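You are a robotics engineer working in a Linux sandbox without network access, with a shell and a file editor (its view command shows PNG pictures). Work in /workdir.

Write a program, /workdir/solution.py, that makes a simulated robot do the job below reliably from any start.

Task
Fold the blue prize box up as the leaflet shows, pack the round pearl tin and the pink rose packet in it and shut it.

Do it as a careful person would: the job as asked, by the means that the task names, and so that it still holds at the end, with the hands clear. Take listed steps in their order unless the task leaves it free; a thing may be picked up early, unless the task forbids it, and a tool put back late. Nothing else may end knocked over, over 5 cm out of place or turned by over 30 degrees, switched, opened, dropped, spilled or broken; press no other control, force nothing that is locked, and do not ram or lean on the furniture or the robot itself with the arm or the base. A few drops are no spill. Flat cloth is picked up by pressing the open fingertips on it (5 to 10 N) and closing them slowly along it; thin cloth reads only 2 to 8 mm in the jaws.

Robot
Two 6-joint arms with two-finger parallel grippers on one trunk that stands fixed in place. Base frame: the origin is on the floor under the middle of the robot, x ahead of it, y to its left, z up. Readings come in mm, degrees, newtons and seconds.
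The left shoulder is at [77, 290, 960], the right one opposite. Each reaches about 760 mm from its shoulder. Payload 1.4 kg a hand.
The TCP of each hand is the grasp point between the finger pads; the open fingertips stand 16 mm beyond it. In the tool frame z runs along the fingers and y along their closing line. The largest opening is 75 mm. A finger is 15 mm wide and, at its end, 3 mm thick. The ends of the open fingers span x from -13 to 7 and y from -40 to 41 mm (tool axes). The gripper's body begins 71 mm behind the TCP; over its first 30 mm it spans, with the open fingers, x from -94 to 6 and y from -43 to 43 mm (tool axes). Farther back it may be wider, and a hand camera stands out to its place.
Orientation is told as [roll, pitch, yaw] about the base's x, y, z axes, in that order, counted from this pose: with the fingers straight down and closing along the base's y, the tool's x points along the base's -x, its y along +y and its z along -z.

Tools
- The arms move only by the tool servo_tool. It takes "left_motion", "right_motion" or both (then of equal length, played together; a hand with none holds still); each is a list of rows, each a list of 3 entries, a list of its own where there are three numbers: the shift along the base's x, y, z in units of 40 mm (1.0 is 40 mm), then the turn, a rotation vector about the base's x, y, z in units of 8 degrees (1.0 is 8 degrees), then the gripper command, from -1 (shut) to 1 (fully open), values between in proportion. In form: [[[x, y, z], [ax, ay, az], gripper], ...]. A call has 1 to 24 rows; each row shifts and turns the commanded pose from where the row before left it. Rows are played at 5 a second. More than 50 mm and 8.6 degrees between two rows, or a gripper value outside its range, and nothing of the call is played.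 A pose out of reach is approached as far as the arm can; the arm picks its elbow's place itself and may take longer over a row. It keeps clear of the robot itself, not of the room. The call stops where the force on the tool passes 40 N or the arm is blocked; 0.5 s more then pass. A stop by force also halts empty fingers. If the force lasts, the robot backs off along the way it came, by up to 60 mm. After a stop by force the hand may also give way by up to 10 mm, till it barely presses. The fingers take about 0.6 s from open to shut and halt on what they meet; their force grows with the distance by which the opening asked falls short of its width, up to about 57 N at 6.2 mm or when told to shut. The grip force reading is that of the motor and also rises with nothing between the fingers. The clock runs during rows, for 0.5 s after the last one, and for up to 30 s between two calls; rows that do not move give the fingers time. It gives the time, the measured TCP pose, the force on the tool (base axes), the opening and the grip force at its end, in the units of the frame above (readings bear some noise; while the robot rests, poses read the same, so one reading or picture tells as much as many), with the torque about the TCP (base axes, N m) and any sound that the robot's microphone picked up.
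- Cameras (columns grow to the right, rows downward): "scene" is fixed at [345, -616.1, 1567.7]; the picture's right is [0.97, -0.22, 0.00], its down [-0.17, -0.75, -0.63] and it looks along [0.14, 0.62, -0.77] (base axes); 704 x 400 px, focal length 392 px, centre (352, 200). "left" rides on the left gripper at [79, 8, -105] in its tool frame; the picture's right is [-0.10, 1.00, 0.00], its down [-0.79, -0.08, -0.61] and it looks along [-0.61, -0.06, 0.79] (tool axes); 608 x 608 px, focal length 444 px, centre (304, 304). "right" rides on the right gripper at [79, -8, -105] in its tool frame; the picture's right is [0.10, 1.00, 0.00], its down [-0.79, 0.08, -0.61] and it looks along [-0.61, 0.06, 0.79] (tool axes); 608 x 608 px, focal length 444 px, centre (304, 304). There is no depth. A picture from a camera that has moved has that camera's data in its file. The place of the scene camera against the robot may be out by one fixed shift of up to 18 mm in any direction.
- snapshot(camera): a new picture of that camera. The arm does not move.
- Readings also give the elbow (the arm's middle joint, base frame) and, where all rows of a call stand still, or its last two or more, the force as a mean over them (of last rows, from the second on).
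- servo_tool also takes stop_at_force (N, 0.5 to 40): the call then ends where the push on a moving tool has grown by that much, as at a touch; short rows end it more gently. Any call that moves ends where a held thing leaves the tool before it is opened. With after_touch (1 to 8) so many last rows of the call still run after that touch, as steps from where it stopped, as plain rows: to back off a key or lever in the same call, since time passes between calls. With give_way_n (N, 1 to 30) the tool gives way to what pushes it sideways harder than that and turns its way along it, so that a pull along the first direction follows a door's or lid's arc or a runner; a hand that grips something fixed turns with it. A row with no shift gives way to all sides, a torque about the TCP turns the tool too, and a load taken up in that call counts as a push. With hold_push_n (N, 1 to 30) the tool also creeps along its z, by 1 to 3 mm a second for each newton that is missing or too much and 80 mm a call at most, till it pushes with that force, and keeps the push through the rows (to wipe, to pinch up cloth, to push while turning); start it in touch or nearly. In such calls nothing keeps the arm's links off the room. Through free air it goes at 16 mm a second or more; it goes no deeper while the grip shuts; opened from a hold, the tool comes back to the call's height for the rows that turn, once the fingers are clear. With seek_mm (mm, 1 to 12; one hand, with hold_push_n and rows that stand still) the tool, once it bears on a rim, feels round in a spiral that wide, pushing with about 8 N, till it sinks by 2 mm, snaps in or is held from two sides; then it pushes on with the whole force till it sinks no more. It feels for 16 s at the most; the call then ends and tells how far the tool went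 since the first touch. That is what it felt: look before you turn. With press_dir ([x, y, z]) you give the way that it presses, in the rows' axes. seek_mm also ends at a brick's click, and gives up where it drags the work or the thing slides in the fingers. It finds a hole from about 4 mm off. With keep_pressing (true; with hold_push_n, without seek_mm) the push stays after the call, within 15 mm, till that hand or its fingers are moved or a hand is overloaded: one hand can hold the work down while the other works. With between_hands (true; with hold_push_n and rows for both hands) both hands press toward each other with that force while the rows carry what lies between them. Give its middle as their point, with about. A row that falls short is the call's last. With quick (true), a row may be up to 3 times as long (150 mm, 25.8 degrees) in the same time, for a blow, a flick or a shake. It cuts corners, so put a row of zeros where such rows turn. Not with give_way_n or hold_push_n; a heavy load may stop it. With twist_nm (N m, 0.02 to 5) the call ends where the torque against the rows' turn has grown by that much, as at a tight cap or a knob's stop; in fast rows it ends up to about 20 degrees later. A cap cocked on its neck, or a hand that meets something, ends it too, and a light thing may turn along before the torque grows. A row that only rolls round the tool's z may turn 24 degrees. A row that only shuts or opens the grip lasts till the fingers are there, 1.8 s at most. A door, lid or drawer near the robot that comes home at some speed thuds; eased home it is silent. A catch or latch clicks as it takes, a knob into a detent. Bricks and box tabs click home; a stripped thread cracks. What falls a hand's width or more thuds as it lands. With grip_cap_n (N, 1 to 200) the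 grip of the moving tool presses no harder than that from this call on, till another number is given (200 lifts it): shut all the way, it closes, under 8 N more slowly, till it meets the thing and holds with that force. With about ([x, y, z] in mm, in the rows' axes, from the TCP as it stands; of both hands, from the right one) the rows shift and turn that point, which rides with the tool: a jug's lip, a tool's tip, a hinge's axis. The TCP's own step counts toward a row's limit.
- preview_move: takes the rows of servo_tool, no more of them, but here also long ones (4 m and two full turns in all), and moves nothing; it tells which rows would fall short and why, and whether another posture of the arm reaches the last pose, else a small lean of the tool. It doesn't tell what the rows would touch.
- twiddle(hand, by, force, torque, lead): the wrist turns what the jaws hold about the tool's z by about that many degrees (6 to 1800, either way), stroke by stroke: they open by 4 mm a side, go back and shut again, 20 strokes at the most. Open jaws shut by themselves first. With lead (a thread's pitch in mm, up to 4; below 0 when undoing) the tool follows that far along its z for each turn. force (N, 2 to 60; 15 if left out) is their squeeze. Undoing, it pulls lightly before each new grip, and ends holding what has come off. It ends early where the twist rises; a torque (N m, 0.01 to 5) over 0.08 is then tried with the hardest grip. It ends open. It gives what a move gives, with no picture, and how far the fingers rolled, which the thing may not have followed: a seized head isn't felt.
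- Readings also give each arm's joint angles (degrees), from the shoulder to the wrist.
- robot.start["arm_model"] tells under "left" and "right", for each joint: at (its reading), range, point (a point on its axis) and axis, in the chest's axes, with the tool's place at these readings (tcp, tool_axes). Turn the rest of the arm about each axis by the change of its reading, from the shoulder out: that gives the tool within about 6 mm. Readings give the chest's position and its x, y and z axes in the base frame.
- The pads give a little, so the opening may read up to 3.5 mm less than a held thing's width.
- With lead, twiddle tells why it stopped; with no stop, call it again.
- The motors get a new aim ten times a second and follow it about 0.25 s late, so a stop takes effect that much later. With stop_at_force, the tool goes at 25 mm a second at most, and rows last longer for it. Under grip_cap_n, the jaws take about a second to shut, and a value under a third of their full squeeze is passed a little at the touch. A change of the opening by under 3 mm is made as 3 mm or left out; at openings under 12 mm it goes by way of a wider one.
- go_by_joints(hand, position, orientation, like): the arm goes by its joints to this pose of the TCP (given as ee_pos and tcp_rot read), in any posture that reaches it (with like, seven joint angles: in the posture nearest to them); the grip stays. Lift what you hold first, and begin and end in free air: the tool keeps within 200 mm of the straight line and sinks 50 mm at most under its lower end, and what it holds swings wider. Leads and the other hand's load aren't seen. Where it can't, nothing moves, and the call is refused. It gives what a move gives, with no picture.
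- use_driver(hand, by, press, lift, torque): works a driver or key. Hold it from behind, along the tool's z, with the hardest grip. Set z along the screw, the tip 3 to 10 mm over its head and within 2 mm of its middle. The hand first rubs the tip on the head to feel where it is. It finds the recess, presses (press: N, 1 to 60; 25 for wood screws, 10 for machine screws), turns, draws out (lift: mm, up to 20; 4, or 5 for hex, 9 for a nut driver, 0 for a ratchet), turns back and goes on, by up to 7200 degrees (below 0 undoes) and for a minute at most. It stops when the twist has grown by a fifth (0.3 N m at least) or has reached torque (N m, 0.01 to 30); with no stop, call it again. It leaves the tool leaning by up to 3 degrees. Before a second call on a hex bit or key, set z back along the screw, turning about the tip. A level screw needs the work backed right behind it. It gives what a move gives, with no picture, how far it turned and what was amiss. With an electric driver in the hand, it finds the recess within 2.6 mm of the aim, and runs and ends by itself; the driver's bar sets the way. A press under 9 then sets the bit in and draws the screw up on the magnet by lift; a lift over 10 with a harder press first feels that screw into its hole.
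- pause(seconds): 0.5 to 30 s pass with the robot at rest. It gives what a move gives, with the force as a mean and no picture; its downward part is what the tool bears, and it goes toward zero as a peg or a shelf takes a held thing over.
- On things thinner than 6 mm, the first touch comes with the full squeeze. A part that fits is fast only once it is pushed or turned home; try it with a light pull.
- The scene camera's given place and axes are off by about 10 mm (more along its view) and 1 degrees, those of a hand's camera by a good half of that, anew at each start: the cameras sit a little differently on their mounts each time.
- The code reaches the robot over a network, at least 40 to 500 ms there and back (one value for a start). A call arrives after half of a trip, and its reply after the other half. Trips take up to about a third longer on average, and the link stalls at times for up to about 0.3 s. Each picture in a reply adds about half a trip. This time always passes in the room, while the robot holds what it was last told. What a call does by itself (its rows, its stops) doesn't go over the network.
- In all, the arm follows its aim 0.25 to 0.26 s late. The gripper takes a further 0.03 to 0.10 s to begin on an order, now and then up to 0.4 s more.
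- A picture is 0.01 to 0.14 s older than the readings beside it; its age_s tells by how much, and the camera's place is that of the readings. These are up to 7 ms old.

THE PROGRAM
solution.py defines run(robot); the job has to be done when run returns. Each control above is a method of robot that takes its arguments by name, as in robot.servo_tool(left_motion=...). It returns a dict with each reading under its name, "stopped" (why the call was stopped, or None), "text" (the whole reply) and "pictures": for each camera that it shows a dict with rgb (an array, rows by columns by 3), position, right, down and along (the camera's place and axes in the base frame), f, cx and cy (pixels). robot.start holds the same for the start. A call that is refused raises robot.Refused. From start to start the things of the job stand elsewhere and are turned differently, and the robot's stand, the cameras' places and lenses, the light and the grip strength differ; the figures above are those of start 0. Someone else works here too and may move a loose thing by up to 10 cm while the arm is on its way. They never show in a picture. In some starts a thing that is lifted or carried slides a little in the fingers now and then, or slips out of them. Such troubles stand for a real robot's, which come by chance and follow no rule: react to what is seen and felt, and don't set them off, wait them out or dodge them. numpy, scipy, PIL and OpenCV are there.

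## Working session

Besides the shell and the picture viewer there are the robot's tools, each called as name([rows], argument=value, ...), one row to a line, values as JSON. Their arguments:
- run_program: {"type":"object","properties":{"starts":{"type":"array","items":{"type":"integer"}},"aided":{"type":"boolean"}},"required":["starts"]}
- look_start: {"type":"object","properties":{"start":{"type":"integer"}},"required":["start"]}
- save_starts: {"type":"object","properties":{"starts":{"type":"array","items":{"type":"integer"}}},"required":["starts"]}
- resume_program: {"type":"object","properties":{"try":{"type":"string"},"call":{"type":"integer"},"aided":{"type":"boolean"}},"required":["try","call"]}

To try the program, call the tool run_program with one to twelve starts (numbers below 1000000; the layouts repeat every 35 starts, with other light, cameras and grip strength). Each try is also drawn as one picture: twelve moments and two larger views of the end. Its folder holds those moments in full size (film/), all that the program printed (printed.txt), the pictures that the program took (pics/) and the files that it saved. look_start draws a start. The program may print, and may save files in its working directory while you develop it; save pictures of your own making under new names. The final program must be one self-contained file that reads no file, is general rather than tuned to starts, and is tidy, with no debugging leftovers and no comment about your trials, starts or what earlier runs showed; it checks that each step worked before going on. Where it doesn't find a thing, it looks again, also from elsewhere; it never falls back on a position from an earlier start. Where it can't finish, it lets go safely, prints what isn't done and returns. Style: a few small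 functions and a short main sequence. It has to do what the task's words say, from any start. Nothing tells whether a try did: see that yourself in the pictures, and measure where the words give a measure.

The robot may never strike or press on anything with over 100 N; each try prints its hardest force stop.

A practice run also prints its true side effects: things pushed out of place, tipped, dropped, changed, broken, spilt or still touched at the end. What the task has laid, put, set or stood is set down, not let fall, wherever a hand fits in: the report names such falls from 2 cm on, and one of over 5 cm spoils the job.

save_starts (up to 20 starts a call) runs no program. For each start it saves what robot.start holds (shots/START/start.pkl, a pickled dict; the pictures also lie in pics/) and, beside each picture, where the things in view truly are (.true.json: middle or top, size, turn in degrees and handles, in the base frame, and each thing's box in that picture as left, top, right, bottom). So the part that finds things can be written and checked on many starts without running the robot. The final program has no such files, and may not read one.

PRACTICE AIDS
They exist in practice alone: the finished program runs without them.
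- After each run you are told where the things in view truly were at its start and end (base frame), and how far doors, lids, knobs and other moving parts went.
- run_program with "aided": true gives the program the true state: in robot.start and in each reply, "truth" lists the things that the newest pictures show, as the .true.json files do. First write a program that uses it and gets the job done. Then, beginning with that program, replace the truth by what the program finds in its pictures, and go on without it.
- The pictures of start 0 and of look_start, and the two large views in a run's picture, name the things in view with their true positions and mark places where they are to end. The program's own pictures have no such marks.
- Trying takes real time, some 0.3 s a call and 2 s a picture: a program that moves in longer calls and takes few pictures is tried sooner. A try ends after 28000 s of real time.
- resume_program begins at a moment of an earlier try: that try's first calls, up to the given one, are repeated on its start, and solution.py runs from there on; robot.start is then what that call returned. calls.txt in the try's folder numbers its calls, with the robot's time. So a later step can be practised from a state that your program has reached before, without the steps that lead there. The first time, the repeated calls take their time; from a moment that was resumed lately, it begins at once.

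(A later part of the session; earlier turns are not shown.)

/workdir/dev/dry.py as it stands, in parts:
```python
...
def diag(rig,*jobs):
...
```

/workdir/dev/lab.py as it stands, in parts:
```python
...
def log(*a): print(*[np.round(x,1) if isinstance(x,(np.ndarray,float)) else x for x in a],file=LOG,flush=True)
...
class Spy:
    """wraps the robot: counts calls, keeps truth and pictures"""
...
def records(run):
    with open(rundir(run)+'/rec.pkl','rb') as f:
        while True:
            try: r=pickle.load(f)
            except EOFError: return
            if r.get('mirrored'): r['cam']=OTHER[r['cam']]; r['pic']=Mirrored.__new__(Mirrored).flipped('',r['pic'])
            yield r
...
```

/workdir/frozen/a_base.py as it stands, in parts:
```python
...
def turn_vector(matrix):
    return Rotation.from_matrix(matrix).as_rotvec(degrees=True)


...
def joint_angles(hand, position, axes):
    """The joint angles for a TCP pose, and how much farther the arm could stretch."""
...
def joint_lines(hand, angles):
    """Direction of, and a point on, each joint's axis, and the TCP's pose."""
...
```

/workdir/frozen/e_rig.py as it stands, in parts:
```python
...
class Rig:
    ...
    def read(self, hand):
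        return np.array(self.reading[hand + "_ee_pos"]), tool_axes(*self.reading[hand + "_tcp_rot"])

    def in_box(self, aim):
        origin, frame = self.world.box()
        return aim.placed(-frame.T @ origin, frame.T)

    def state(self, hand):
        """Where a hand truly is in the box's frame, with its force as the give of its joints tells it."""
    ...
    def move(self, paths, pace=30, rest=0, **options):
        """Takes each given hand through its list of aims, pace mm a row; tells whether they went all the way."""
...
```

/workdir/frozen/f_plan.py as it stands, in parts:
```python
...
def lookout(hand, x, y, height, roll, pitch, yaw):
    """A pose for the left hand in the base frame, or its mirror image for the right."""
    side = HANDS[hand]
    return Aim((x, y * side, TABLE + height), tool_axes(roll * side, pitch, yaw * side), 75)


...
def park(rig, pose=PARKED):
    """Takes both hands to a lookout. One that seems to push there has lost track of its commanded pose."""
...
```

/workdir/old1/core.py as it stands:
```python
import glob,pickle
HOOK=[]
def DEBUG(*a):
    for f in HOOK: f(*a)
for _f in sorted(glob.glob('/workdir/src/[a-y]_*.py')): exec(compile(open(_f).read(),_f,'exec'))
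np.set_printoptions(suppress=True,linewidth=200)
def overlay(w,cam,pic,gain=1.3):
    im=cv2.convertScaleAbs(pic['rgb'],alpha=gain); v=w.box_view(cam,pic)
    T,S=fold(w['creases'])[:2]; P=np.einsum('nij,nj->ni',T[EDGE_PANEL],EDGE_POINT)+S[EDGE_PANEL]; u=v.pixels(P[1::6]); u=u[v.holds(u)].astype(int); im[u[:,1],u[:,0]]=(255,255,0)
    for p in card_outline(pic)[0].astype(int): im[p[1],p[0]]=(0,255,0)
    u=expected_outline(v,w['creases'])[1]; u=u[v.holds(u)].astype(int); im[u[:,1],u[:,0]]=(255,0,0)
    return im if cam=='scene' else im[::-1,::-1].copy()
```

```bash
cd /workdir; cat src/d_model.py src/j_pack.py; cat dev/lab.py; cat dev/S dev/L dev/ed.py dev/freeze.sh
```

```text
# ---------------------------------------------------------------- what is where

PLAY = 0.15         # how far the joints stray from their usual faults in any one picture
BOX_POSE = [0, 1, 5]


class World:
    """A Kalman estimate of the arms' faults, the cameras' mounts, the box's pose and its crease angles."""

    def __init__(self):
        spreads = {"box": [15, 15, 0.3, 0.05, 0.05, 3], "creases": [0.05] * (len(NAMES) - 1)}
        for hand in HANDS:
            spreads.update({hand: ARM_SPREAD, hand + " camera": [6, 4.5, 6] + [0.6] * 3, hand + " play": [PLAY] * 6})
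        ends = np.cumsum([len(spread) for spread in spreads.values()])
        self.part = {name: np.arange(end - len(spread), end) for (name, spread), end in zip(spreads.items(), ends)}
        self.state = np.zeros(ends[-1])
        self.state[2] = TABLE
        self.cover = np.diag(np.concatenate(list(spreads.values())) ** 2.0)
        self.mounts, self.locked = {}, []

    def __getitem__(self, name):
        return self.state[self.part[name]]

    def reset(self, index, values, spreads):
        """Replaces a part of the estimate by a fresh guess."""
        self.state[index] = values
        self.cover[index, :] = self.cover[:, index] = 0
        self.cover[index, index] = np.square(spreads)

    def loosen(self, shift):
        """Allows for the box having shifted by about this much, and its started creases having settled."""
        self.cover[BOX_POSE, BOX_POSE] += np.square([shift, shift, shift / 3])
        started = self.part["creases"][(self["creases"] > 3) & ~np.isin(NAMES[1:], self.locked)]
        self.cover[started, started] += (shift / 3) ** 2

    def expect(self, crease, angle, spread):
        self.reset(self.part["creases"][NAMES.index(crease) - 1], angle, spread)

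    def lock(self, angles):
        for crease, angle in angles.items():
            self.expect(crease, angle, 0.05)
            self.locked.append(crease)

    def angle(self, crease):
        return self["creases"][NAMES.index(crease) - 1]

    def doubt(self, crease):
        return np.sqrt(np.diag(self.cover)[self.part["creases"][NAMES.index(crease) - 1]])

    def box(self):
        pose = self["box"]
        return pose[:3], turn([pose[3], pose[4], 0]) @ turn(Z * pose[5])

    def true_pose(self, hand, position, axes):
        error = fault_effects(hand, position, axes) @ self[hand]
        return position + error[:3], turn(error[3:]) @ axes

    def read_pose(self, hand, position, axes):
        """What the arm reads when its TCP is truly at this pose."""
        error = fault_effects(hand, position, axes) @ self[hand]
        error = fault_effects(hand, position - error[:3], turn(-error[3:]) @ axes) @ self[hand]
        return position - error[:3], turn(-error[3:]) @ axes

    def camera(self, shot):
        """A shot's true view in the base frame, and how the state shifts and turns it (6 rows)."""
        hand, (position, axes) = shot.hand, given_pose(shot.picture)
        (offset, tilt), mount = self.mounts[hand], self[hand + " camera"]
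        tool = axes @ tilt.T
        tcp = position - tool @ offset
        faults, effects = fault_effects(hand, tcp, tool), np.zeros((6, len(self.state)))
        error = faults @ self[hand] + faults[:, :6] @ self[hand + " play"]
        tool = turn(error[3:]) @ tool
        lever = tool @ (offset + mount[:3])
        faults[:3] += np.radians(np.cross(faults[3:].T, lever)).T
        effects[:, self.part[hand]], effects[:, self.part[hand + " play"]] = faults, faults[:, :6]
        effects[:, self.part[hand + " camera"]] = np.kron(np.eye(2), tool)
        return View(shot.picture, tcp + error[:3] + lever, tool @ turn(mount[3:]) @ tilt), effects

    def box_view(self, shot):
        view, (origin, frame) = self.camera(shot)[0], self.box()
        return View(shot.picture, frame.T @ (view.position - origin), frame.T @ view.axes)

    def tool_view(self, hand, picture):
        (offset, tilt), mount = self.mounts[hand], self[hand + " camera"]
        return View(picture, offset + mount[:3], turn(mount[3:]) @ tilt)

    def solve(self, prior, misses, slopes, weights):
        """One Gauss-Newton step from the state so far; gives the covariance that goes with it."""
        weighted = slopes.T * weights
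        cover = np.linalg.solve(np.eye(len(prior)) + self.cover @ weighted @ slopes, self.cover)
        self.state = prior - cover @ weighted @ (misses + slopes @ (prior - self.state))
        return (cover + cover.T) / 2

    def see_fingers(self, hand, picture, opening):
        """Finds how a hand's camera sits on its mount from its own open fingers."""
        (offset, tilt), prior = self.mounts[hand], self.state.copy()
        nominal = View(picture, offset, tilt)
        shifts, scores = zip(*[find_fingertip(picture, nominal, side, opening) for side in (1, -1)])
        if min(scores) < 0.3 or np.linalg.norm(shifts[0] - shifts[1]) > 45:
            return False
        ends = np.array([vec(3, side * (opening / 2 + 1), 9) for side in (1, -1)])
        seen = nominal.pixels(ends) + shifts
        for _ in range(3):
            view = self.tool_view(hand, picture)
            slopes = np.zeros((4, len(prior)))
            twice = np.repeat(ends, 2, axis=0)
            pulls = pixel_slopes(view, twice, np.tile(np.eye(2), (2, 1)))
            slopes[:, self.part[hand + " camera"]] = -twist_slopes(pulls, twice - view.position)
            cover = self.solve(prior, (view.pixels(ends) - seen).ravel(), slopes, np.ones(4))
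        self.cover = cover
        return True

    def edge_misses(self, shot, index, pixels, normals):
        """How far the edge samples lie beyond the pixels matched to them, and how the state changes that."""
        view, effects = self.camera(shot)
        (origin, frame), (turns, shifts, directions, hinges) = self.box(), fold(self["creases"])
        panels = EDGE_PANEL[index]
        local = np.einsum("nij,nj->ni", turns[panels], EDGE_POINT[index]) + shifts[panels]
        points = local @ frame.T + origin
        pulls = pixel_slopes(view, points, normals)
        slopes = -twist_slopes(pulls, points - view.position) @ effects
        slopes[:, self.part["box"]] = twist_slopes(pulls, points - origin)
        swings = np.radians(np.cross(directions, local[:, None] - hinges))
        slopes[:, self.part["creases"]] = np.einsum("nki,ni->nk", swings, pulls @ frame) * CARRIED_BY[panels]
        return np.sum((view.pixels(points) - pixels) * normals, axis=1), slopes

    def matches(self, shot, scale):
        """The edges expected in a shot: misses, slopes, weights, panels, lengths and whether they are seen."""
        index, pixels, normals, lengths = expected_edges(shot, self.box_view(shot), self["creases"])
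        seen, gaps = shot.nearest_edges(pixels, normals, 5 + 3 * scale)
        misses, slopes = self.edge_misses(shot, index, seen, normals)
        weights = lengths / 16 / (1 + (gaps / (2 * scale + 1.5)) ** 4) / (scale ** 2 + misses ** 2)
        inside, outside = (shot.kind_at(pixels + step * normals) == BLUE for step in (-3.5, 3.5))
        return misses, slopes, weights, EDGE_PANEL[index], lengths, (gaps < 3) | (inside & ~outside)

    def fit(self, shots, scales=(20, 12, 8, 5, 3, 2, 1, 1)):
        """Fits the estimate to the card's edges in one shot from each hand, or from one of them.
        Gives for each panel the length of edge that is expected and the length that is seen."""
        for shot in shots:
            self.reset(self.part[shot.hand + " play"], 0, PLAY)
        prior = self.state.copy()
        for scale in scales:
            *terms, panels, lengths, seen = map(np.concatenate, zip(*[self.matches(shot, scale) for shot in shots]))
            cover = self.solve(prior, *terms)
        self.cover = cover
        return np.bincount(panels, lengths, len(NAMES)), np.bincount(panels, lengths * seen, len(NAMES))

    def search(self, shots, thing, pose, reach, yaws, step=12, table=None):
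        """The pose (x, y, yaw) near this one at which a thing's points show the surfaces that they should,
        and its score, which is about 1 for one clear sighting."""
        (points, rewards), views = thing, [self.camera(shot)[0] for shot in shots]
        for _ in range(3):
            places = grid(*[np.arange(-way, way + 0.1, step) for way in reach], [TABLE]) + (*pose[:2], 0)
            scores = np.zeros((len(yaws), len(places)))
            for (k, yaw), (shot, view) in product(enumerate(yaws), zip(shots, views)):
                kinds = shot.kind_at(view.pixels(places[:, None] + points @ turn(Z * (pose[2] + yaw)).T))
                scores[k] += np.maximum(rewards[range(len(points)), kinds].mean(axis=1), 0) ** 3
            scores *= table.room(places) > 10 if table else 1
            k, place = np.unravel_index(np.argmax(scores), scores.shape)
            pose, reach, step = vec(*places[place, :2], pose[2] + yaws[k]), (step, step), step / 3
            yaws = np.linspace(-1, 1, 7) * (yaws[1] - yaws[0]) if len(yaws) > 1 else [0]
        return pose, np.cbrt(np.max(scores))

    def search_box(self, shots, reach):
        """Puts the box where its shape covers the most blue and the least table."""
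        points = card_points(self["creases"])[::9]
        box = points, np.tile(vec(-1, 1, -0.3, -0.3, 0), (len(points), 1))
        self.reset(BOX_POSE, self.search(shots, box, self.state[BOX_POSE], reach, range(-48, 49, 12), 20)[0], (15, 15, 4))


def pixel_slopes(view, points, normals):
    """How far the points' pixels move along the normals for a shift of the points."""
    local = view.local(points)
    along = -np.sum(normals * local[:, :2], axis=1) / local[:, 2]
    return np.c_[normals, along] * (view.focal / local[:, 2:]) @ view.axes.T


def twist_slopes(pulls, levers):
    return np.c_[pulls, np.radians(np.cross(levers, pulls))]


# ---------------------------------------------------------------- the tin and the packet

INSIDE = vec(-82, -72), vec(82, 66)         # corners of the floor that wings and flap leave free
IN_BOX = {"pearl tin": [(42, 25), (-42, 25), (45, -30), (-45, -30)],
          "rose packet": [(-8, -32, 0), (-30, -10, 135), (-38, -3, 90), (8, -32, 0), (38, -3, 90), (0, 28, 0)]}


def outline_of(gift, pose):
    return GIFTS[gift].ring(1, 0, 1) @ turn(Z * pose[2]).T + (*pose[:2], TABLE)


def find_gift(rig, gift, shots):
    """Where a gift lies, as these shots show it or more from other places."""
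    looks, middle = GIFTS[gift], vec(480, np.mean(rig.table.ys), 0)
    for place in (None, *HIGH_LOOKOUTS[:2], *SPARE_LOOKOUTS):
        shots = shots + shots_from(rig, place) if place else shots
        pose, score = rig.world.search(shots, looks.contrast, middle, (276, 456), looks.yaws, table=rig.table)
        DEBUG(rig, 'gift', (gift, pose, score))
        if score > 0.69:
            return pose
    if score < 0.5:
        raise Failed(f"the {gift} is not to be seen")
    return pose


def gift_below(rig, gift, hand, pose):
    """Where exactly a gift lies, if the hand that hovers over this pose sees it there."""
    looks, shots = GIFTS[gift], [rig.shot(hand)]
    pose, score = rig.world.search(shots, looks.contrast, pose, (24, 24), looks.yaws / 8, 6)
    pose = rig.world.search(shots, looks.solid, pose, (18, 18), looks.yaws / 15, 6)[0]
    DEBUG(rig, 'gift', (gift, pose, score))
    return pose if score > 0.55 else None


def is_packed(rig, gift):
    origin, frame = rig.world.box()
    outline = ((outline_of(gift, rig.gifts[gift]) - origin) @ frame)[:, :2]
    return np.all((outline > INSIDE[0]) & (outline < INSIDE[1]))


def moving_gift(rig, gift, hand, target, spin, cost):
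    """The job of taking a gift to a place in the base frame, turned by spin."""
    (origin, frame), pose = rig.world.box(), rig.gifts[gift]
    start, end = (vec((*pose[:2], TABLE), (*target, TABLE)) - origin) @ frame
    others = [(outline_of(name, place) - origin) @ frame for name, place in rig.gifts.items() if name != gift]
    card = np.concatenate([raised_card(rig.world["creases"]), *others])
    shares = np.linspace(0, 1, 11)
    gaps = cdist(card[:, :2], (start + np.outer(shares, end - start))[:, :2]) - GIFTS[gift].radius - 15
    heights = np.max(card[:, 2:] - 2 * np.maximum(gaps, 0), axis=0, initial=0) + 15

    def route(axes):
        low = Aim(start + Z * (4 + 37 * abs(axes[2, 1]) + 4 * abs(axes[2, 0])), axes, 75)
        shut = low.but(opening=0, rows=6)
        way = [shut.but((end - start) * share + height * Z, axes=turn(Z * spin * share) @ axes)
               for share, height in zip(shares, heights)]
        down = way[-1].but((CARD - 2 - heights[-1]) * Z, rows=3)
        return [low.but(-55 * axes[:, 2]), low.but(rows=4), shut, *way, down.but(7 * Z), down, down.but(opening=64, rows=4),
                down.but(55 * Z, opening=64), above(down.but(55 * Z, opening=64), np.max(card[:, 2]) + 5)]
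    inward = unit((arm_root(hand) - origin - frame @ start) * (1, 1, 0)) @ frame
    lengthwise = turn(Z * pose[2])[:, 0] @ frame
    aheads = [turn(Z * yaw) @ inward for yaw in (0, 40, -40)] if gift == "pearl tin" else [lengthwise, -lengthwise]
    choices = [(cost + extra + (axes[2, 1] * 8) ** 2, axes) for ahead in aheads
               for extra, axes in stances(ahead, (0, 12, -12, -24, -36), (0, 7, -7, 13, -13), [0])]
    return {hand: (route, choices, card)}


def move_gift(rig, gift, targets):
    """One try at taking a gift to the first of these targets (x, y and maybe yaw) that suits a hand."""
    pose = rig.gifts[gift]
    for target, hand in product(targets, sorted(HANDS, key=lambda hand: -HANDS[hand] * pose[1])):
        spins = (target[2] - pose[2]) % 180 - vec(0, 180) if len(target) > 2 else (0, 40, -40)
        with suppress(Failed):
            path = plan(rig, *[moving_gift(rig, gift, hand, target[:2], spin, (spin / 90) ** 2) for spin in spins])[hand]
            break
    else:
        raise Failed(f"the hands cannot get at the {gift}")
    rig.go(hand, *path[:APPROACH], pace=40, rest=1)
    seen = gift_below(rig, gift, hand, pose)
    if seen is not None:
        shift = vec(*(seen - pose)[:2], 0) @ rig.world.box()[1]
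        rig.go(hand, *[aim.but(shift, rows=aim.rows) for aim in path[APPROACH + 1:APPROACH + 4]], grip_cap_n=20)
        DEBUG(rig, hand, 'grip', {})
        if not (36 < rig.state(hand).opening < 58 and rig.go(hand, *path[APPROACH + 4:-3])):
            let_go(rig, {hand: 75})
        seen = gift_below(rig, gift, hand, vec(*target, 0)[:3])
    rig.go(hand, above(rig.in_box(rig.aim[hand]), path[-1].tip[2]), grip_cap_n=200)
    shots = look(rig)
    rig.gifts[gift] = find_gift(rig, gift, shots) if seen is None else seen


def pack(rig, gift):
    origin, frame = rig.world.box()
    targets = [(*(origin + frame @ vec(x, y, 0))[:2], *np.add(yaw, rig.world["box"][5])) for x, y, *yaw in IN_BOX[gift]]
    others = np.concatenate([outline_of(name, pose) for name, pose in rig.gifts.items() if name != gift])
    move_gift(rig, gift, [target for target in targets if cdist(outline_of(gift, (*target, 0)), others).min() > 9])


def working_zone(rig, first=0):
    """Points that the card covers now, on its way to where it is folded and there; the first poses are left out."""
    stops = rig.world.state[BOX_POSE], rig.place, rig.place + (0, 25, 0)
    poses = [pose for start, end in zip(stops, stops[1:]) for pose in np.linspace(start, end, 4)][first:]
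    return cKDTree(np.concatenate([FACE_POINT @ turn(Z * yaw).T + (x, y, TABLE + 18) for x, y, yaw in poses]))


def is_aside(rig, gift):
    return working_zone(rig, first=1).query(outline_of(gift, rig.gifts[gift]))[0].min() > 18


def put_aside(rig, gift):
    pose, radius = rig.gifts[gift], GIFTS[gift].radius
    spots = grid(np.arange(max(rig.table.edge + radius + 20, 280), 620, 15), rig.table.ys[::4], [TABLE + 20])
    others = [(*place[:2], TABLE) for name, place in rig.gifts.items() if name != gift]
    spare = np.min([rig.table.room(spots) - 20, working_zone(rig).query(spots)[0] - 35, cdist(spots, others)[:, 0] - 90], axis=0)
    reach = cdist(spots[:, :2], [arm_root(hand)[:2] for hand in HANDS]).min(axis=1)
    costs = np.linalg.norm(spots[:, :2] - pose[:2], axis=1) + 3 * np.maximum(reach - 480, 0) + 30 * np.maximum(radius - spare, 0)
    move_gift(rig, gift, spots[np.argsort(costs)[:24:4], :2])


from core import *
LOG=open('log.txt','w')
def log(*a): print(*[np.round(x,1) if isinstance(x,(np.ndarray,float)) else x for x in a],file=LOG,flush=True)
TN={'front':'front wall','rim':'wall top','inner':'inner wall','back':'back wall','lid':'lid','flap':'lid flap'}
SH={n:''.join(w[0] for w in n.split()).upper() if ' ' in n else n for n in NAMES}
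RIG=[]
_init=Rig.__init__
def _i(s,robot): RIG[:]=[s]; _init(s,robot)
Rig.__init__=_i
def slim(r): return {k:v for k,v in r.items() if k not in('pictures','truth')}
class Spy:
    """wraps the robot: counts calls, keeps truth and pictures"""
    def __init__(s,robot): s.r=robot; s.start=robot.start; s.Refused=robot.Refused; s.n=0; s.T={}; s.note(robot.start); Spy.me=s; s.t0=time.time()
    def note(s,r):
        for t in r.get('truth',[]): s.T[t['name']]=t
        s.seen={t['name'] for t in r.get('truth',[])}
    def __getattr__(s,name):
        def call(**k):
            r=getattr(s.r,name)(**k); s.n+=1; s.note(r); g=RIG[0]
            if name=='snapshot':
                with open('rec.pkl','ab') as f: pickle.dump(dict(cam=k['camera'],n=s.n,pic=r['pictures'][k['camera']],truth=dict(s.T),seen=s.seen,mirrored=isinstance(g.robot,Mirrored),rig={k:v for k,v in g.__dict__.items() if k not in('robot','reading')},reading=slim(g.reading)),f)
            elif name=='preview_move':
                if 'fall short' in r['text']: log('   ?',r['text'].replace(' hand would fall short','').replace('the arm would meet ','').split('; short')[0][:90])
            else:
                for h in HANDS:
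                    F=np.linalg.norm(r[h+'_wrist_force'])
                    if F>30: log('   F',s.n,h,np.round(r[h+'_wrist_force']))
                extra=[l.replace('out of reach, approached as far as the arm can','OOR') for l in r['text'].split('\n') if not any(l.startswith(x) for x in('stops so far','time_s','left_','right_','chest','left joints','right joints'))]
                if extra: log('   !',s.n,extra)
            return r
        return call
def true_angles(T,seen=None):
    mir=abs(T['blue prize box']['yaw'])<90; out={}
    for n in NAMES[1:]:
        t=TN.get(n) or n.replace('far','right' if mir else 'left').replace('near ','left ' if mir else 'right ').replace('wing','lid wing')
        t='blue prize box '+t
        if t in (seen if seen is not None else T): out[n]=T[t]['now']
    return out
def true_box(T):
    b=T['blue prize box']; mir=abs(b['yaw'])<90
    return vec(b['centre'][0],-b['centre'][1],-b['yaw']) if mir else vec(b['centre'][0],b['centre'][1],b['yaw']%360-180)
def true_item(T,k):
    m=-1 if abs(T['blue prize box']['yaw'])<90 else 1; t=T.get({'tin':'round pearl tin','packet':'pink rose packet'}[k])
    return vec(t['centre'][0],m*t['centre'][1],m*t['yaw']) if t else vec(0,0,0)*np.nan
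LAST={}
def show(rig,hand=None,tag=''):
    spy=Spy.me; a=[spy.n,tag]
    for h in ([hand] if isinstance(hand,str) else hand or []):
        st=rig.state(h); a+=[h[0]+'(%.0f,%.0f,%.0f)'%tuple(st.tip)]+(['o',st.opening] if abs(st.opening-rig.aim[h].opening)>2 else [])
    if 'blue prize box' in spy.T:
        b=spy.T['blue prize box']; now={SH[k]:v for k,v in true_angles(spy.T).items()}; now.update(zip(('x','y','yaw'),true_box(spy.T)),tilt=b['tilt'])
            if abs(v-(LAST.get(k,0) if hand else 0))>1.6: a.append(f'{k}={v:.0f}'); LAST[k]=v
    log(*a)
def rpy(R):
    z=-R[:,2]; return f"lean({np.degrees(np.arcsin(z[0])):.0f},{np.degrees(np.arcsin(z[1])):.0f}) yaw {np.degrees(np.arctan2(-R[1,0],-R[0,0])):.0f}"
def told(paths): log('plan',*[h[0]+' '+rpy(p[5].axes) for h,p in paths.items()]); return paths
VERB=[]
def hook(rig,kind,a,paths=None):
    spy=Spy.me; T=spy.T; aided='blue prize box' in T
    if kind=='step': log('==',spy.n,a,'t=%d'%RIG[0].reading['time_s'])
    elif kind=='look':
        w=a[1]; A=true_angles(T,spy.seen) if aided else {}; p=w.state[BOX_POSE]
        log('look',spy.n,'%.2f'%a[0],'(%.0f,%.0f,%.0f)'%tuple(p),'e(%.0f,%.0f,%.1f)'%tuple(p-true_box(T)) if aided else '',*[f'{SH[k]}={w.angle(k):.0f}'+(f'/{A[k]:.0f}' if k in A else '') for k in NAMES[1:] if abs(w.angle(k)-rig.world.angle(k))>2.5 or abs(w.angle(k)-A.get(k,w.angle(k)))>3])
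    elif kind=='glance':
        old=rig.world; d=[rig.state(h).tip for h in HANDS]; rig.world=a[1]; d=[rig.state(h).tip-t for h,t in zip(HANDS,d)]; rig.world=old
        log(' glance',spy.n,'%.2f'%a[0],int(a[2]),*['(%.1f,%.1f,%.1f)'%tuple(x) for x in d])
    elif kind=='gift':
        e=a[1]-true_item(T,a[0].split()[1]) if aided else vec(0,0,0); log('gift',spy.n,a[0].split()[1],'%.2f'%a[2],'(%.0f,%.0f,%.0f)'%tuple(a[1]),'e(%.0f,%.0f,%.0f)'%(*e[:2],(e[2]+90)%180-90))
    else: show(rig,[kind]+[h for h in paths if h!=kind],'. '+a)
HOOK.append(hook)
import core
_plan=core.plan
def plan(rig,*jobs):
    t=time.time(); P=_plan(rig,*jobs); log(' plan %.0fs'%(time.time()-t),*[h[0]+' '+rpy(p[5].axes)+' o%d'%p[5].opening for h,p in P.items()]); return P
core.plan=plan
def play(g,steps):
    try:
        for s in steps:
            s(g)
            if s is prepare: log('table',g.table.edge,g.table.ys[[0,-1]],g.table.ends.min())
        log('DONE')
    except Failed as e: log('FAILED',e)
    show(g); log('real %.0f s'%(time.time()-Spy.me.t0))
def rundir(run): return sorted(glob.glob('/workdir/runs/'+('' if run=='-' else run)+'*'))[-1]
def records(run):
    with open(rundir(run)+'/rec.pkl','rb') as f:
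        while True:
            try: r=pickle.load(f)
            except EOFError: return
            if r.get('mirrored'): r['cam']=OTHER[r['cam']]; r['pic']=Mirrored.__new__(Mirrored).flipped('',r['pic'])
            yield r
def resume(robot,run,n):
    """rebuilds the rig from the picture record of call n"""
    r=next(r for r in records(run) if r['n']==n); spy=Spy(robot); rig=Rig.__new__(Rig); rig.__dict__.update(r['rig']); RIG[:]=[rig]
    spy.T={**r['truth'],**spy.T}; rig.robot=Mirrored(spy) if r['mirrored'] else spy; rig.reading=r['reading']; spy.n=n
    return rig
def auto_resume(robot):
    """finds the record that fits robot.start among the points listed in dev/points.txt"""
    t=robot.start['time_s']; best=None
    for line in open('/workdir/dev/points.txt'):
        run,n=line.split(); r=next(r for r in records(run) if r['n']==int(n)); rd=r['reading']
        d=abs(rd['time_s']-t)+abs(rd['right_ee_pos' if r['mirrored'] else 'left_ee_pos'][2]-robot.start['left_ee_pos'][2])
        if best is None or d<best[0]: best=d,run,int(n)
    log('resume',*best); return resume(robot,*best[1:])
_resume=resume
def resume(*a):
    g=_resume(*a); g.world.__dict__.setdefault('locked',[]); g.__dict__.setdefault('heard','')
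    if g.world.angle('front')>78: g.world.lock(TRAY)
    return g
_look=core.look
def look(rig,changes=(),pose=PARKED):
    rig._changes=dict(changes); return _look(rig,changes,pose)
core.look=look
def shots_at(run,n,C={}):
    by=C.get(run) or C.setdefault(run,{r['n']:r for r in records(run)}); q=by[n]['rig']; w=q['world']
    return [Shot(r['cam'],r['pic'],q['wood'][r['cam']],gripper_mask(r['pic'],w.tool_view(r['cam'],r['pic']),r['reading'][r['cam']+'_opening'])) for r in (by[m] for m in (n-1,n) if m in by)],by[n]
def rig_at(run,n):
    r=shots_at(run,n)[1]; g=Rig.__new__(Rig); g.__dict__.update(copy.deepcopy(r['rig'])); g.reading=r['reading']; g.objection=lambda *a:''; return g
#!/bin/bash
# S run 'pattern' [nth]: the lines of one step
grep -v '^ *?\|^ glance' /workdir/runs/$1/log.txt | awk -v p="$2" -v n=${3:-1} '/^==/&&$0~p{k++} k==n{print} k==n&&/^look/{exit}' | sed 's/ x([^)]*)//; s/ o 2.[0-9]//; s/; the commanded.*//; s/^[0-9]* \. //' | cut -c1-130
#!/bin/bash
# L run [all]: short log; with a second argument "from,to" the full lines of those calls
cd /workdir
for d in $(ls -d runs/${1}*); do echo "#### $d"
if [ -z "$2" ]; then grep -v '^[0-9]* \. ' $d/log.txt | grep -v "${V:-^ plan\|^ glance}"; else awk -v a=${2%,*} -v b=${2#*,} '{n=($1+0>0)?$1:(($2+0>0&&$1!="plan")?$2:n)} n>=a&&n<=b' $d/log.txt; fi | sed 's/unseen.*//; s/\.0,/,/g; s/  */ /g; s/ x([^)]*)//; s/folding the //' | cut -c1-200 | awk '/^==/{printf "%s ",$0;next}1'; done
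def sub(f,a,b):
    f='/workdir/src/'+f+'.py'; s=open(f).read(); assert s.count(a)>=1,(f,a); open(f,'w').write(s.replace(a,b))
def cut(f,a,b,new):
    f='/workdir/src/'+f+'.py'; s=open(f).read(); i=s.index(a); j=s.index(b,i+1) if b else len(s); open(f,'w').write(s[:i]+new+s[j:])
#!/bin/bash
# freeze.sh [stub]: solution.py = logging stub on a frozen copy of src
cd /workdir; rm -rf frozen; cp -r src frozen
(echo "import os; os.environ['SRC']='/workdir/frozen'"; cat ${1:-dev/stub.py}) > solution.py
```

```bash
cd /workdir; bash dev/S 075_start4 'the front t' | cut -c1-220 | head -40; echo; bash dev/S 075_start7 'the front t' | cut -c1-220 | head -40
```

```text
== 203 folding the front t=388
 plan 2s l lean(-10,29) yaw 5 o0 r lean(-8,-20) yaw 93 o40
5 m(-3,1,3) d(-4,-8,-0.0) l(-1,170,1) r(-98,-44,29) front=2 NS=80 x=395 y=14 tilt=3
6 m(-5,3,0) d(-7,-14,-1.1) l(2,161,7) r(-102,-47,20) front=10 rim=6 inner=5 back=-1 NS=84 x=393 y=7 yaw=-2 tilt=1
7 m(-6,5,-2) d(-8,-13,-1.5) l(3,158,16) r(-103,-45,17) front=11 rim=8 inner=7
8 m(-7,5,1) d(-8,-13,-1.5) l(3,145,40) r(-103,-46,17) front=24 rim=12 inner=10
9 m(-4,2,3) d(-9,-13,-1.5) l(-1,126,62) r(-103,-45,17) front=43
10 m(5,2,6) d(-8,-13,-1.6) l(-10,102,79) r(-103,-45,17) front=61 rim=8 inner=7 back=0 FFE=82 NS=86
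11 m(5,1,5) d(-9,-12,-1.5) l(-11,82,86) r(-104,-45,18) front=76 FS=77 FFE=86
12 m(3,2,-0) d(-9,-14,-1.7) l(-9,86,77) r(-101,-46,17) front=90 rim=6 inner=5 FFE=90 NS=92 NFE=90
13 m(3,-0,1) d(-9,-13,-1.6) l(-10,73,74) r(-101,-45,17) rim=15 inner=12 FFE=93
14 m(3,1,-1) d(-9,-13,-1.5) l(-10,61,62) r(-101,-45,17) rim=35 FFE=97 NFE=91
15 m(3,1,1) d(-8,-13,-1.6) l(-9,55,47) r(-100,-45,17) rim=61 FS=82 FFE=103
16 m(2,4,-3) d(-9,-12,-1.5) l(-9,53,43) r(-101,-45,17) rim=68 inner=21 FS=85
17 m(-1,1,-0) d(-9,-12,-1.4) l(-7,50,25) r(-101,-45,17) rim=71 inner=59 FS=87 FFE=93 NFE=90
18 m(-0,2,2) d(-9,-12,-1.4) l(-7,56,18) r(-101,-45,17) inner=85 FFE=91
20 m(1,1,2) d(-8,-12,-1.1) l(-8,65,19) o 9.9 r(-100,-46,17) rim=69 inner=111
23 m(-1,-3,5) d(-10,-11,0.4) l(-10,71,9) r(-102,-47,16) y=12 yaw=1
27 m(-3,3,1) d(-10,-11,0.4) l(-8,63,84) r(-91,-35,86) front=52 rim=39 inner=64 FS=80 FFE=85 NS=80 NFE=87 x=389 y=10
look 227 0.71 (378,6,-0) e(-11,-4,-1.1) front=52/52 rim=44/39 inner=60/64 FFE=87/85

== 170 folding the front t=372
 plan 2s l lean(-10,29) yaw 5 o0 r lean(-8,-20) yaw 93 o40
5 m(6,-1,1) d(-1,-8,-0.1) l(-6,172,3) r(-95,-43,29) y=8 tilt=3
6 m(3,4,-2) d(-2,-13,-0.9) l(-2,163,9) r(-97,-46,18) front=11 rim=6 inner=6 NS=83 y=2 tilt=1
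7 m(1,4,-1) d(-3,-13,-1.8) l(1,161,15) r(-98,-45,16) rim=8 inner=7 x=376 yaw=-2
8 m(2,5,-1) d(-3,-13,-1.8) l(0,147,42) r(-98,-45,16) front=26 rim=11 inner=10
9 m(2,2,3) d(-3,-13,-1.9) l(-0,128,63) r(-98,-44,17) front=43
10 m(4,2,6) d(-2,-12,-1.8) l(-3,105,80) r(-97,-44,17) front=62 rim=8 inner=7
11 m(-4,2,-1) d(-2,-12,-1.8) l(5,83,92) r(-97,-44,17) front=79
12 m(-7,3,-4) d(-3,-12,-1.8) l(7,89,80) r(-96,-44,17) front=90 rim=6 inner=5 FFE=90 NS=91
13 m(-6,-1,-2) d(-3,-12,-1.8) l(6,77,77) r(-96,-44,17) rim=16 inner=12 FFE=92 NFE=94
14 m(-6,1,-3) d(-3,-13,-1.8) l(6,64,64) r(-95,-45,17) rim=38 FFE=96 NFE=98
15 m(-5,2,0) d(-2,-13,-1.8) l(5,56,47) r(-95,-45,17) rim=60 inner=20 FS=84 NFE=94
16 m(-2,-0,5) d(-2,-13,-1.8) l(2,59,36) r(-95,-45,17) rim=97 inner=18 FS=90 FFE=91 NFE=90
17 m(5,0,5) d(-3,-12,-1.7) l(-6,54,20) r(-96,-44,17) inner=38
   ! 188 ['stopped in row 4 (right hand): the held thing left the tool
18 m(6,-1,4) d(-3,-13,-2.0) l(-7,60,17) r(-96,-45,17) inner=60 FFE=90
18 m(7,0,3) d(-3,-12,-1.5) l(-7,60,17) r(-95,-45,17)
   ! 190 ['heard: click, click']
20 m(9,-1,2) d(-1,-11,-0.6) l(-9,70,18) o 10.5 r(-93,-45,17) rim=79 inner=101 y=5 yaw=-0
23 m(9,-4,6) d(-1,-8,1.1) l(-11,76,8) r(-92,-45,17) rim=82 inner=99 NS=90 y=10 yaw=2
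27 m(0,2,-1) d(-1,-8,1.1) l(-2,68,86) r(-91,-36,84)
look 195 0.94 (381,13,2) e(5,3,0.1) front=88/90 rim=68/82 inner=107/97 FS=92 FFE=90/90 NS=89
```

```bash
cd /workdir; for s in 0 1 4 6 7 8 9; do echo "## $s"; grep -v '^ *?\|^ glance' runs/075_start$s*/log.txt | awk '/^==.*moving the box/{k=1} /^==.*folding/{exit} k' | sed 's/ x([^)]*)//; s/ o 2.[0-9]//g' | cut -c1-150; grep '^table' runs/075_start$s*/log.txt; done; cat dev/stub.py dev/points.txt; cat dev/core.py
```

```text
## 0
== 19 moving the box t=33
 plan 8s l lean(-0,20) yaw -122 o0 r lean(-15,-19) yaw 58 o0
25 . 7 m(-2,-1,-2) l(-126,125,87) r(-234,-203,87) x=408 y=8 yaw=5
look 28 0.95 (406,14,6) e(-2,6,1.0)
== 28 moving the box t=49
 plan 6s l lean(-0,20) yaw -90 o0 r lean(-0,-20) yaw -90 o0
34 . 7 m(-1,1,-0) l(-28,117,85) r(-69,-223,88) x=396 y=11 yaw=2
look 38 0.93 (395,17,3) e(-1,6,1.0)
table 334 [-472  452] 684
table 334 [-472  452] 684
## 1
== 29 moving the box t=48
 plan 7s l lean(-0,20) yaw 90 o0 r lean(-0,-20) yaw -58 o0
   ! 35 ['stopped in row 10 (right hand): the force on the tool passed its limit at 40 N (the readings are from after the stop); the commanded pose is
35 . 7 m(-105,70,73) l(-23,118,12) r(-22,-218,8) x=386 y=-68 yaw=-27
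look 40 0.98 (384,-72,-28) e(-3,-4,-1.2)
== 40 moving the box t=71
 plan 5s l lean(-0,20) yaw 90 o0 r lean(-0,-20) yaw 90 o0
   ! 46 ['stopped in row 14 (right hand): the force on the tool passed its limit at 40 N (the readings are from after the stop); the commanded pose is
46 . 7 m(-64,38,74) l(-56,142,11) r(-14,-216,6) x=388 y=-45 yaw=-22
look 51 0.99 (385,-50,-23) e(-3,-5,-0.5)
== 51 moving the box t=93
 plan 4s l lean(-0,20) yaw 90 o0 r lean(-0,-20) yaw -28 o0
57 . 7 m(3,-6,5) l(-96,172,80) r(74,-137,84) x=407 y=17 yaw=-4
look 61 0.99 (404,12,-5) e(-3,-5,-0.7)
== 61 moving the box t=114
 plan 5s l lean(-0,20) yaw -90 o0 r lean(-0,-20) yaw 90 o0
66 . 7 m(2,-8,5) l(-52,117,80) r(5,-224,83) x=405 yaw=-2
look 69 0.99 (403,13,-3) e(-2,-5,-1.0)
== 69 moving the box t=128
 plan 4s l lean(-0,20) yaw -90 o0 r lean(-0,-20) yaw 90 o0
74 . 7 m(2,-7,6) l(-46,118,79) r(-4,-223,85)
look 77 0.99 (402,13,-3) e(-2,-5,-0.6)
FAILED moving the box did not come off
77  x=404 y=18 yaw=-2
real 175 s
## 4
== 32 moving the box t=56
 plan 8s l lean(-0,20) yaw -90 o0 r lean(-0,-20) yaw 58 o0
37 . 7 m(-1,0,-2) l(69,198,87) r(61,-145,86) x=394 y=12
look 40 0.99 (384,9,0) e(-10,-3,-0.8)
table 178 [-564  344] 572
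table 178 [-564  344] 572
## 6
== 29 moving the box t=55
 plan 8s l lean(-0,20) yaw 90 o0 r lean(-0,-20) yaw 90 o0
35 . 7 m(-2,1,-1) l(-89,51,86) r(67,-253,87) x=412 y=10 yaw=-6
look 39 0.99 (403,14,-6) e(-9,4,0.1)
== 39 moving the box t=79
 plan 6s l lean(-0,20) yaw -90 o0 r lean(-0,-20) yaw 90 o0
44 . 7 m(-1,-1,-0) l(-52,107,85) r(-2,-232,87) x=406 yaw=-3
look 47 0.99 (398,15,-2) e(-8,4,0.7)
table 274 [-476  448] 656
table 274 [-476  448] 656
## 7
== 31 moving the box t=59
 plan 10s l lean(-0,20) yaw -90 o0 r lean(-15,-19) yaw -61 o0
37 . 7 m(-5,-2,0) l(-120,-4,85) r(-264,-316,89) x=402 y=17 yaw=2
look 40 0.99 (408,19,3) e(6,2,0.9)
== 40 moving the box t=82
 plan 8s l lean(-0,20) yaw -90 o0 r lean(-0,-20) yaw -90 o0
46 . 7 m(-4,0,-1) l(-35,105,86) r(-57,-232,89) x=390 y=14
look 50 0.99 (396,15,2) e(6,1,0.5)
table 290 [-448  476] 668
table 290 [-448  476] 668
## 8
== 32 moving the box t=60
 plan 9s l lean(-0,20) yaw 58 o0 r lean(-0,-20) yaw -90 o0
39 . 7 m(-1,0,-2) l(-136,267,87) r(-136,-71,88) x=407 y=9
look 43 0.93 (405,7,0) e(-2,-2,-0.9)
== 43 moving the box t=88
 plan 7s l lean(-0,20) yaw 28 o0 r lean(-0,-20) yaw 90 o0
48 . 7 m(-2,-1,-1) l(-39,123,86) r(-41,-220,86) x=394 y=17
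look 51 0.95 (391,14,0) e(-3,-3,-0.7)
table 334 [-632  296] 696
table 334 [-632  296] 696
## 9
== 28 moving the box t=42
 plan 5s l lean(-0,20) yaw -90 o0 r lean(-0,-20) yaw 90 o0
33 . 7 m(-2,1,-3) l(-109,93,88) r(79,-198,86) x=414 y=15 yaw=-9
look 36 0.99 (418,16,-8) e(4,1,0.6)
== 36 moving the box t=55
 plan 7s l lean(-0,20) yaw -90 o0 r lean(-0,-20) yaw 90 o0
41 . 7 m(-2,-2,-0) l(-66,101,85) r(1,-236,85) x=406 y=13 yaw=-4
look 44 0.99 (409,14,-4) e(3,1,0.4)
== 44 moving the box t=69
 plan 8s l lean(-0,20) yaw -90 o0 r lean(-0,-20) yaw 90 o0
49 . 7 m(-1,0,-2) l(-47,108,87) r(-15,-232,89) x=401 y=11 yaw=-2
look 52 0.99 (405,13,-1) e(4,2,0.6)
table 238 [-400  528] 596
table 238 [-400  528] 596
import sys; sys.path.insert(0,'/workdir/dev')
from lab import *
def run(robot):
    play(Rig(Spy(robot)),STEPS)
066_start15 168
066_start7 172
066_start5 190
066_start11 197
066_start22 195
070_start5 39
070_start5 331
import os,glob,pickle,copy,time
HOOK=[]
def DEBUG(*a):
    for f in HOOK: f(*a)
for _f in sorted(glob.glob(os.environ.get('SRC','/workdir/src')+'/[a-y]_*.py')): exec(compile(open(_f).read(),_f,'exec'))
np.set_printoptions(suppress=True,linewidth=200)
def overlay(w,shot,gain=1.3):
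    im=cv2.convertScaleAbs(shot.picture['rgb'],alpha=gain); v=w.box_view(shot); im[shot.kinds==HIDDEN]//=2; im[shot.kinds==HIDDEN,0]+=50
    for p in shot.edges.astype(int): im[p[1],p[0]]=(0,255,0)
    i,u,n,l=expected_edges(shot,v,w['creases']); gaps=shot.nearest_edges(u,n,8)[1] if len(u) else []
    for p,g in zip(u.astype(int),gaps): cv2.circle(im,tuple(map(int,p)),1,(255,255,0) if g<3 else (255,0,0),-1)
    return im[::-1,::-1].copy()
```

```bash
cd /workdir; grep -h '!' runs/07*/log.txt | sed 's/^ *! [0-9]* //; s/row [0-9]*/row N/; s/(left hand)/(H)/; s/(right hand)/(H)/' | sort | uniq -c | sort -rn | cut -c1-420 | head; grep -h RESYNC runs/07*/log.txt | head
```

```text
     13 ['stopped in row N (H): the held thing left the tool; the commanded pose is now the measured one']
     11 ['right hand OOR: row N (row 1: joint 6 at its end (1 is at the shoulder); short by 9.0 mm and 6.0 degrees)']
      6 ['right hand OOR: row N (row 1: joint 6 at its end (1 is at the shoulder); short by 7.0 mm and 6.0 degrees)']
      5 ['right hand OOR: row N (row 1: joint 6 at its end (1 is at the shoulder); short by 14.0 mm and 6.0 degrees)']
      5 ['right hand OOR: row N (row 1: joint 6 at its end (1 is at the shoulder); short by 13.0 mm and 6.0 degrees)']
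      5 ['right hand OOR: row N (row 1: joint 6 at its end (1 is at the shoulder); short by 10.0 mm and 6.0 degrees)']
      5 ['heard: click, click']
      4 ['stopped in row N (H): the force on the tool passed its limit at 40 N (the readings are from after the stop); the commanded pose is now the measured one']
      3 ['stopped in row N (H): the force on the tool passed its limit at 41 N (the readings are from after the stop); the commanded pose is now the measured one']
      3 ['right hand OOR: row N (row 1: joint 6 at its end (1 is at the shoulder); short by 8.0 mm and 6.0 degrees)']
== 332 RESYNC left [-0.3  0.1  2.4] t=672
== 384 RESYNC right [-0.   0.7 -2. ] t=777
== 393 RESYNC left [-0.1 -0.7 -2. ] t=801
== 412 RESYNC right [ 0.6  0.8 -3.7] t=843
== 511 RESYNC left [ 0.3 -0.  -2.5] t=1051
== 531 RESYNC left [-0.  -0.3 -2.1] t=1087
== 573 RESYNC left [ 0.2 -0.2 -2.4] t=1174
== 593 RESYNC left [ 0.2 -0.2 -2.2] t=1210
```

```bash
cd /workdir/dev; python - <<'EOF'
from lab import *
for run in ('075_start1','075_start7','075_start4','075_start9'):
    out={h:[] for h in HANDS}
    for r in records(run):
        g=Rig.__new__(Rig); g.__dict__.update(r['rig']); g.reading=r['reading']; h=r['cam']
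        if np.linalg.norm(g.aim[h].tip-lookout(h,*PARKED).tip)<5:
            out[h].append(np.linalg.norm(g.state(h).push))
    for h in HANDS: print(run,h,np.round(out[h],1))
EOF
```

```text
075_start1 left [1.  0.2 3.2 1.9 2.4 1.9 2. ]
075_start1 right [1.9 0.6 1.1 2.7 2.3 2.3 1.9]
075_start7 left [1.2 0.9 1.2 0.1 0.5 1.5 1.1 0.3 0.9 0.6 0.6 0.2 1.2 0.6 0.9 0.5 1.4 1.  0.9 0.8 0.4 0.8]
075_start7 right [1.  2.  1.2 0.9 0.3 0.5 0.3 0.9 1.2 0.2 1.3 0.5 0.7 1.5 1.1 0.5 0.4 1.6 1.3 1.2 1.2 1.5]
075_start4 left [2.  0.7 2.7 0.6 1.  1.9 0.8 2.3 1.7 1.1 0.9 2.5 0.4 2.6 1.4 1.4 0.4 0.9 1.9 1.1 0.6]
075_start4 right [0.9 1.3 0.4 1.2 0.5 0.5 1.3 2.1 0.4 0.5 0.2 1.  1.2 1.3 1.1 0.8 0.5 0.5 0.6 0.7 0.8]
075_start9 left [0.8 0.9 2.  1.  0.5 0.3 1.5 2.2 1.5 1.8 2.  1.7 1.4 0.8 2.2 1.5 0.9 1.6 1.3 1.8 0.9]
075_start9 right [1.4 1.3 0.2 1.2 0.4 0.2 1.  0.9 0.8 1.1 1.6 0.1 1.4 0.3 2.5 2.1 0.7 0.5 1.6 2.1 0.6]
```

```bash
cd /workdir/dev; python - <<'EOF'
from lab import *
for run in ('075_start1',):
    for r in records(run):
        g=Rig.__new__(Rig); g.__dict__.update(r['rig']); g.reading=r['reading']; h=r['cam']
        print(r['n'],h,(g.command[h][0]-g.read(h)[0]).round(1),turn_vector(g.command[h][1]@g.read(h)[1].T).round(1))
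EOF
sed -n 33,38p ../runs/075_start1/calls.txt | cut -c1-600
```

```text
2 left [-1.4 -2.1  1.4] [-0.1  0.1 -0.1]
3 right [ 0.7  0.9 -0.1] [ 0.4 -0.5  0.4]
5 left [ 1.  -0.9  2.2] [-0.1 -0.9  0.1]
6 right [ 1.1 -0.7 -0.4] [-0.3 -0.4 -0. ]
8 left [-1.2 -0.1 -1.6] [-0.1  0.5 -0.2]
9 right [ 0.5 -0.7 -0.2] [0.2 0.1 0.3]
11 left [ 0.8 -0.7 -0.9] [ 0.3  0.3 -0. ]
12 right [-0.3 -0.7 -0.3] [-0.7  0.2 -0.1]
14 left [1.3 0.7 1.7] [-0.4 -0.3  0.6]
15 right [ 1.  -0.3  2.1] [ 0.2 -0.5 -0.5]
17 left [0.7 0.2 1.3] [-0.  -0.5 -0.2]
18 right [ 1.4 -0.6  1.6] [ 0.  -0.6  0.2]
22 left [ 0.7 -0.5 -1.5] [0.1 0.2 0.2]
25 left [0.7 1.  3.7] [ 0.  -0.4 -0.1]
28 left [-1.2  0.6  0.4] [-0.1  0.  -0.3]
29 right [-0.6 -0.2  2.5] [ 0.6 -0.1  0.1]
33 left [-0.9 -0.2 -2.2] [0.1 0.4 0. ]
34 right [ 1.  -1.5 -0.8] [-0.2 -0.1 -0.4]
39 left [ 1.4 -4.6  9.2] [ 0.4  1.4 -1.2]
40 right [-1.6  3.   3.4] [-1.4  0.4  0.2]
44 left [ 2.2 -5.6  6.4] [-1.5 -0.4  0.3]
45 right [-1.   0.9  1.9] [-1.4  0.3 -0.3]
50 left [ 1.  -6.5  7.4] [ 0.9  1.7 -1.1]
51 right [-8.3 -1.9  2.4] [-0.6  1.9 -0.4]
55 left [ 2.8 -7.7  5.9] [-1.8 -0.5  0.5]
56 right [-7.8 -3.5  1.2] [ 1.8  0.1 -1.3]
60 left [ 3.2 -6.9  8.7] [ 0.8  1.4 -1.1]
61 right [-8.8 -2.4  4.6] [-0.7  1.7 -0.6]
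64 left [ 4.1 -6.5  5.7] [ 1.6  1.3 -0.8]
65 right [-9.2 -2.1  0.1] [-1.6  2.1 -0.7]
68 left [ 4.1 -6.7  9.1] [ 0.6  1.1 -1. ]
69 right [-8.1 -2.5  4.9] [-1.   1.8 -0.7]
72 left [ 4.9 -7.   5.8] [ 1.4  0.9 -0.8]
73 right [-8.8 -2.3  0.5] [-1.5  1.9 -0.5]
76 left [ 3.8 -5.9 10.1] [ 0.7  1.3 -1.1]
77 right [-8.5 -2.4  3.9] [-0.8  1.5 -0.6]
33 59.1 s snapshot
34 59.3 s snapshot
35 62.2 s servo_tool
36 64.2 s servo_tool
37 69.8 s servo_tool
38 71.4 s servo_tool
```

```bash
cd /workdir/dev; python - <<'EOF'
from lab import *
for run in ('075_start0','075_start6','075_start7','075_start4','075_start9','075_start8'):
    out={h:[] for h in HANDS}
    for r in records(run):
        g=Rig.__new__(Rig); g.__dict__.update(r['rig']); g.reading=r['reading']; h=r['cam']
        if np.linalg.norm(g.aim[h].tip-lookout(h,*PARKED).tip)<5:
            out[h].append(np.linalg.norm(g.state(h).tip-g.in_box(g.aim[h]).tip)*0+np.linalg.norm(g.command[h][0]-joint_lines(h,joint_angles(h,*g.read(h))[0]+g.lead[h])[2][0]))
    for h in HANDS: print(run,h,np.round(out[h]).astype(int))
EOF
```

```text
075_start0 left [ 2  1  1  2  3  3  4  6  6  7  7  7  5  7  3  4 10  7  8  9  9  8  8]
075_start0 right [1 2 3 2 3 3 4 3 2 3 3 2 2 3 1 1 9 9 9 9 9 9 9]
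075_start6 left [4 2 3 2 2 4 3 2 5 2 3 3 2 4 3 3 3 3 2 3]
075_start6 right [3 2 2 4 1 3 3 2 6 2 3 6 6 5 6 6 7 7 7 7]
075_start7 left [2 2 2 2 2 2 2 1 1 5 2 2 2 1 2 2 5 3 3 3 3 6]
075_start7 right [2 4 2 1 0 2 1 2 4 2 2 1 1 3 2 1 1 4 3 3 3 3]
075_start4 left [4 1 5 2 3 4 1 3 3 2 2 4 5 5 4 4 2 4 5 2 3]
075_start4 right [3 3 3 2 1 2 4 4 3 2 2 5 5 2 2 2 2 2 3 3 3]
075_start9 left [2 3 4 2 1 1 3 4 4 4 4 3 3 4 4 3 4 2 7 8 4]
075_start9 right [ 3  3  2  2  2  0  2  2  2  6  4  3  3  4  5  4  2  2  7 10  1]
075_start8 left [2 1 3 3 3 3 3 3 3 3 3 3 3 3 3 3 4 5 5 4]
075_start8 right [3 2 3 2 3 4 2 3 2 3 2 3 2 5 5 5 3 4 4 4]
```

```bash
cd /workdir; cat > dev/x_sync.py <<'EOF'
import sys; sys.path.insert(0,'/workdir/dev')
from lab import *
def wiggle(g,tag):
    out={h:[] for h in HANDS}
    for d in (vec(15,15,15),-vec(15,15,15),vec(15,-15,15),-vec(15,-15,15)):
        A={h:g.in_box(g.aim[h]) for h in HANDS}
        g.move({h:[A[h].but(d,rows=2),A[h].but(rows=2)] for h in HANDS},rest=1)
        for h in HANDS: out[h].append(np.r_[g.command[h][0]-g.read(h)[0],turn_vector(g.command[h][1]@g.read(h)[1].T)])
    for h in HANDS: log(tag,h,np.mean(out[h][:2],0),np.mean(out[h][2:],0))
def run(robot):
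    g=Rig(Spy(robot)); park(g); wiggle(g,'clean')
    for k in range(2):
        g.robot.servo_tool(left_motion=[[[0.2,0.1,-0.1],[0.2,0,0.1],1]],right_motion=[[[0.2,0.1,-0.1],[0.2,0,0.1],1]])
        wiggle(g,'off')
        for h in HANDS:
            p,R=g.command[h]; t=g.reading['time_s']
            g.reading=g.robot.go_by_joints(hand=h,position=p.tolist(),orientation=Rotation.from_matrix(R@np.diag([-1.,1,-1])).as_euler('xyz',degrees=True).tolist())
            log(g.reading['time_s']-t,g.command[h][0]-g.read(h)[0]); 
        wiggle(g,'after')
    log(g.reading['text'])
    log(g.robot.preview_move(left_motion=[[[0,0,0],[0,0,0],1]])['text'])
    log(g.robot.preview_move(left_motion=[[[20,0,0],[0,0,0],1]])['text'])
EOF
bash dev/freeze.sh dev/x_sync.py
```

```text
(no output)
```

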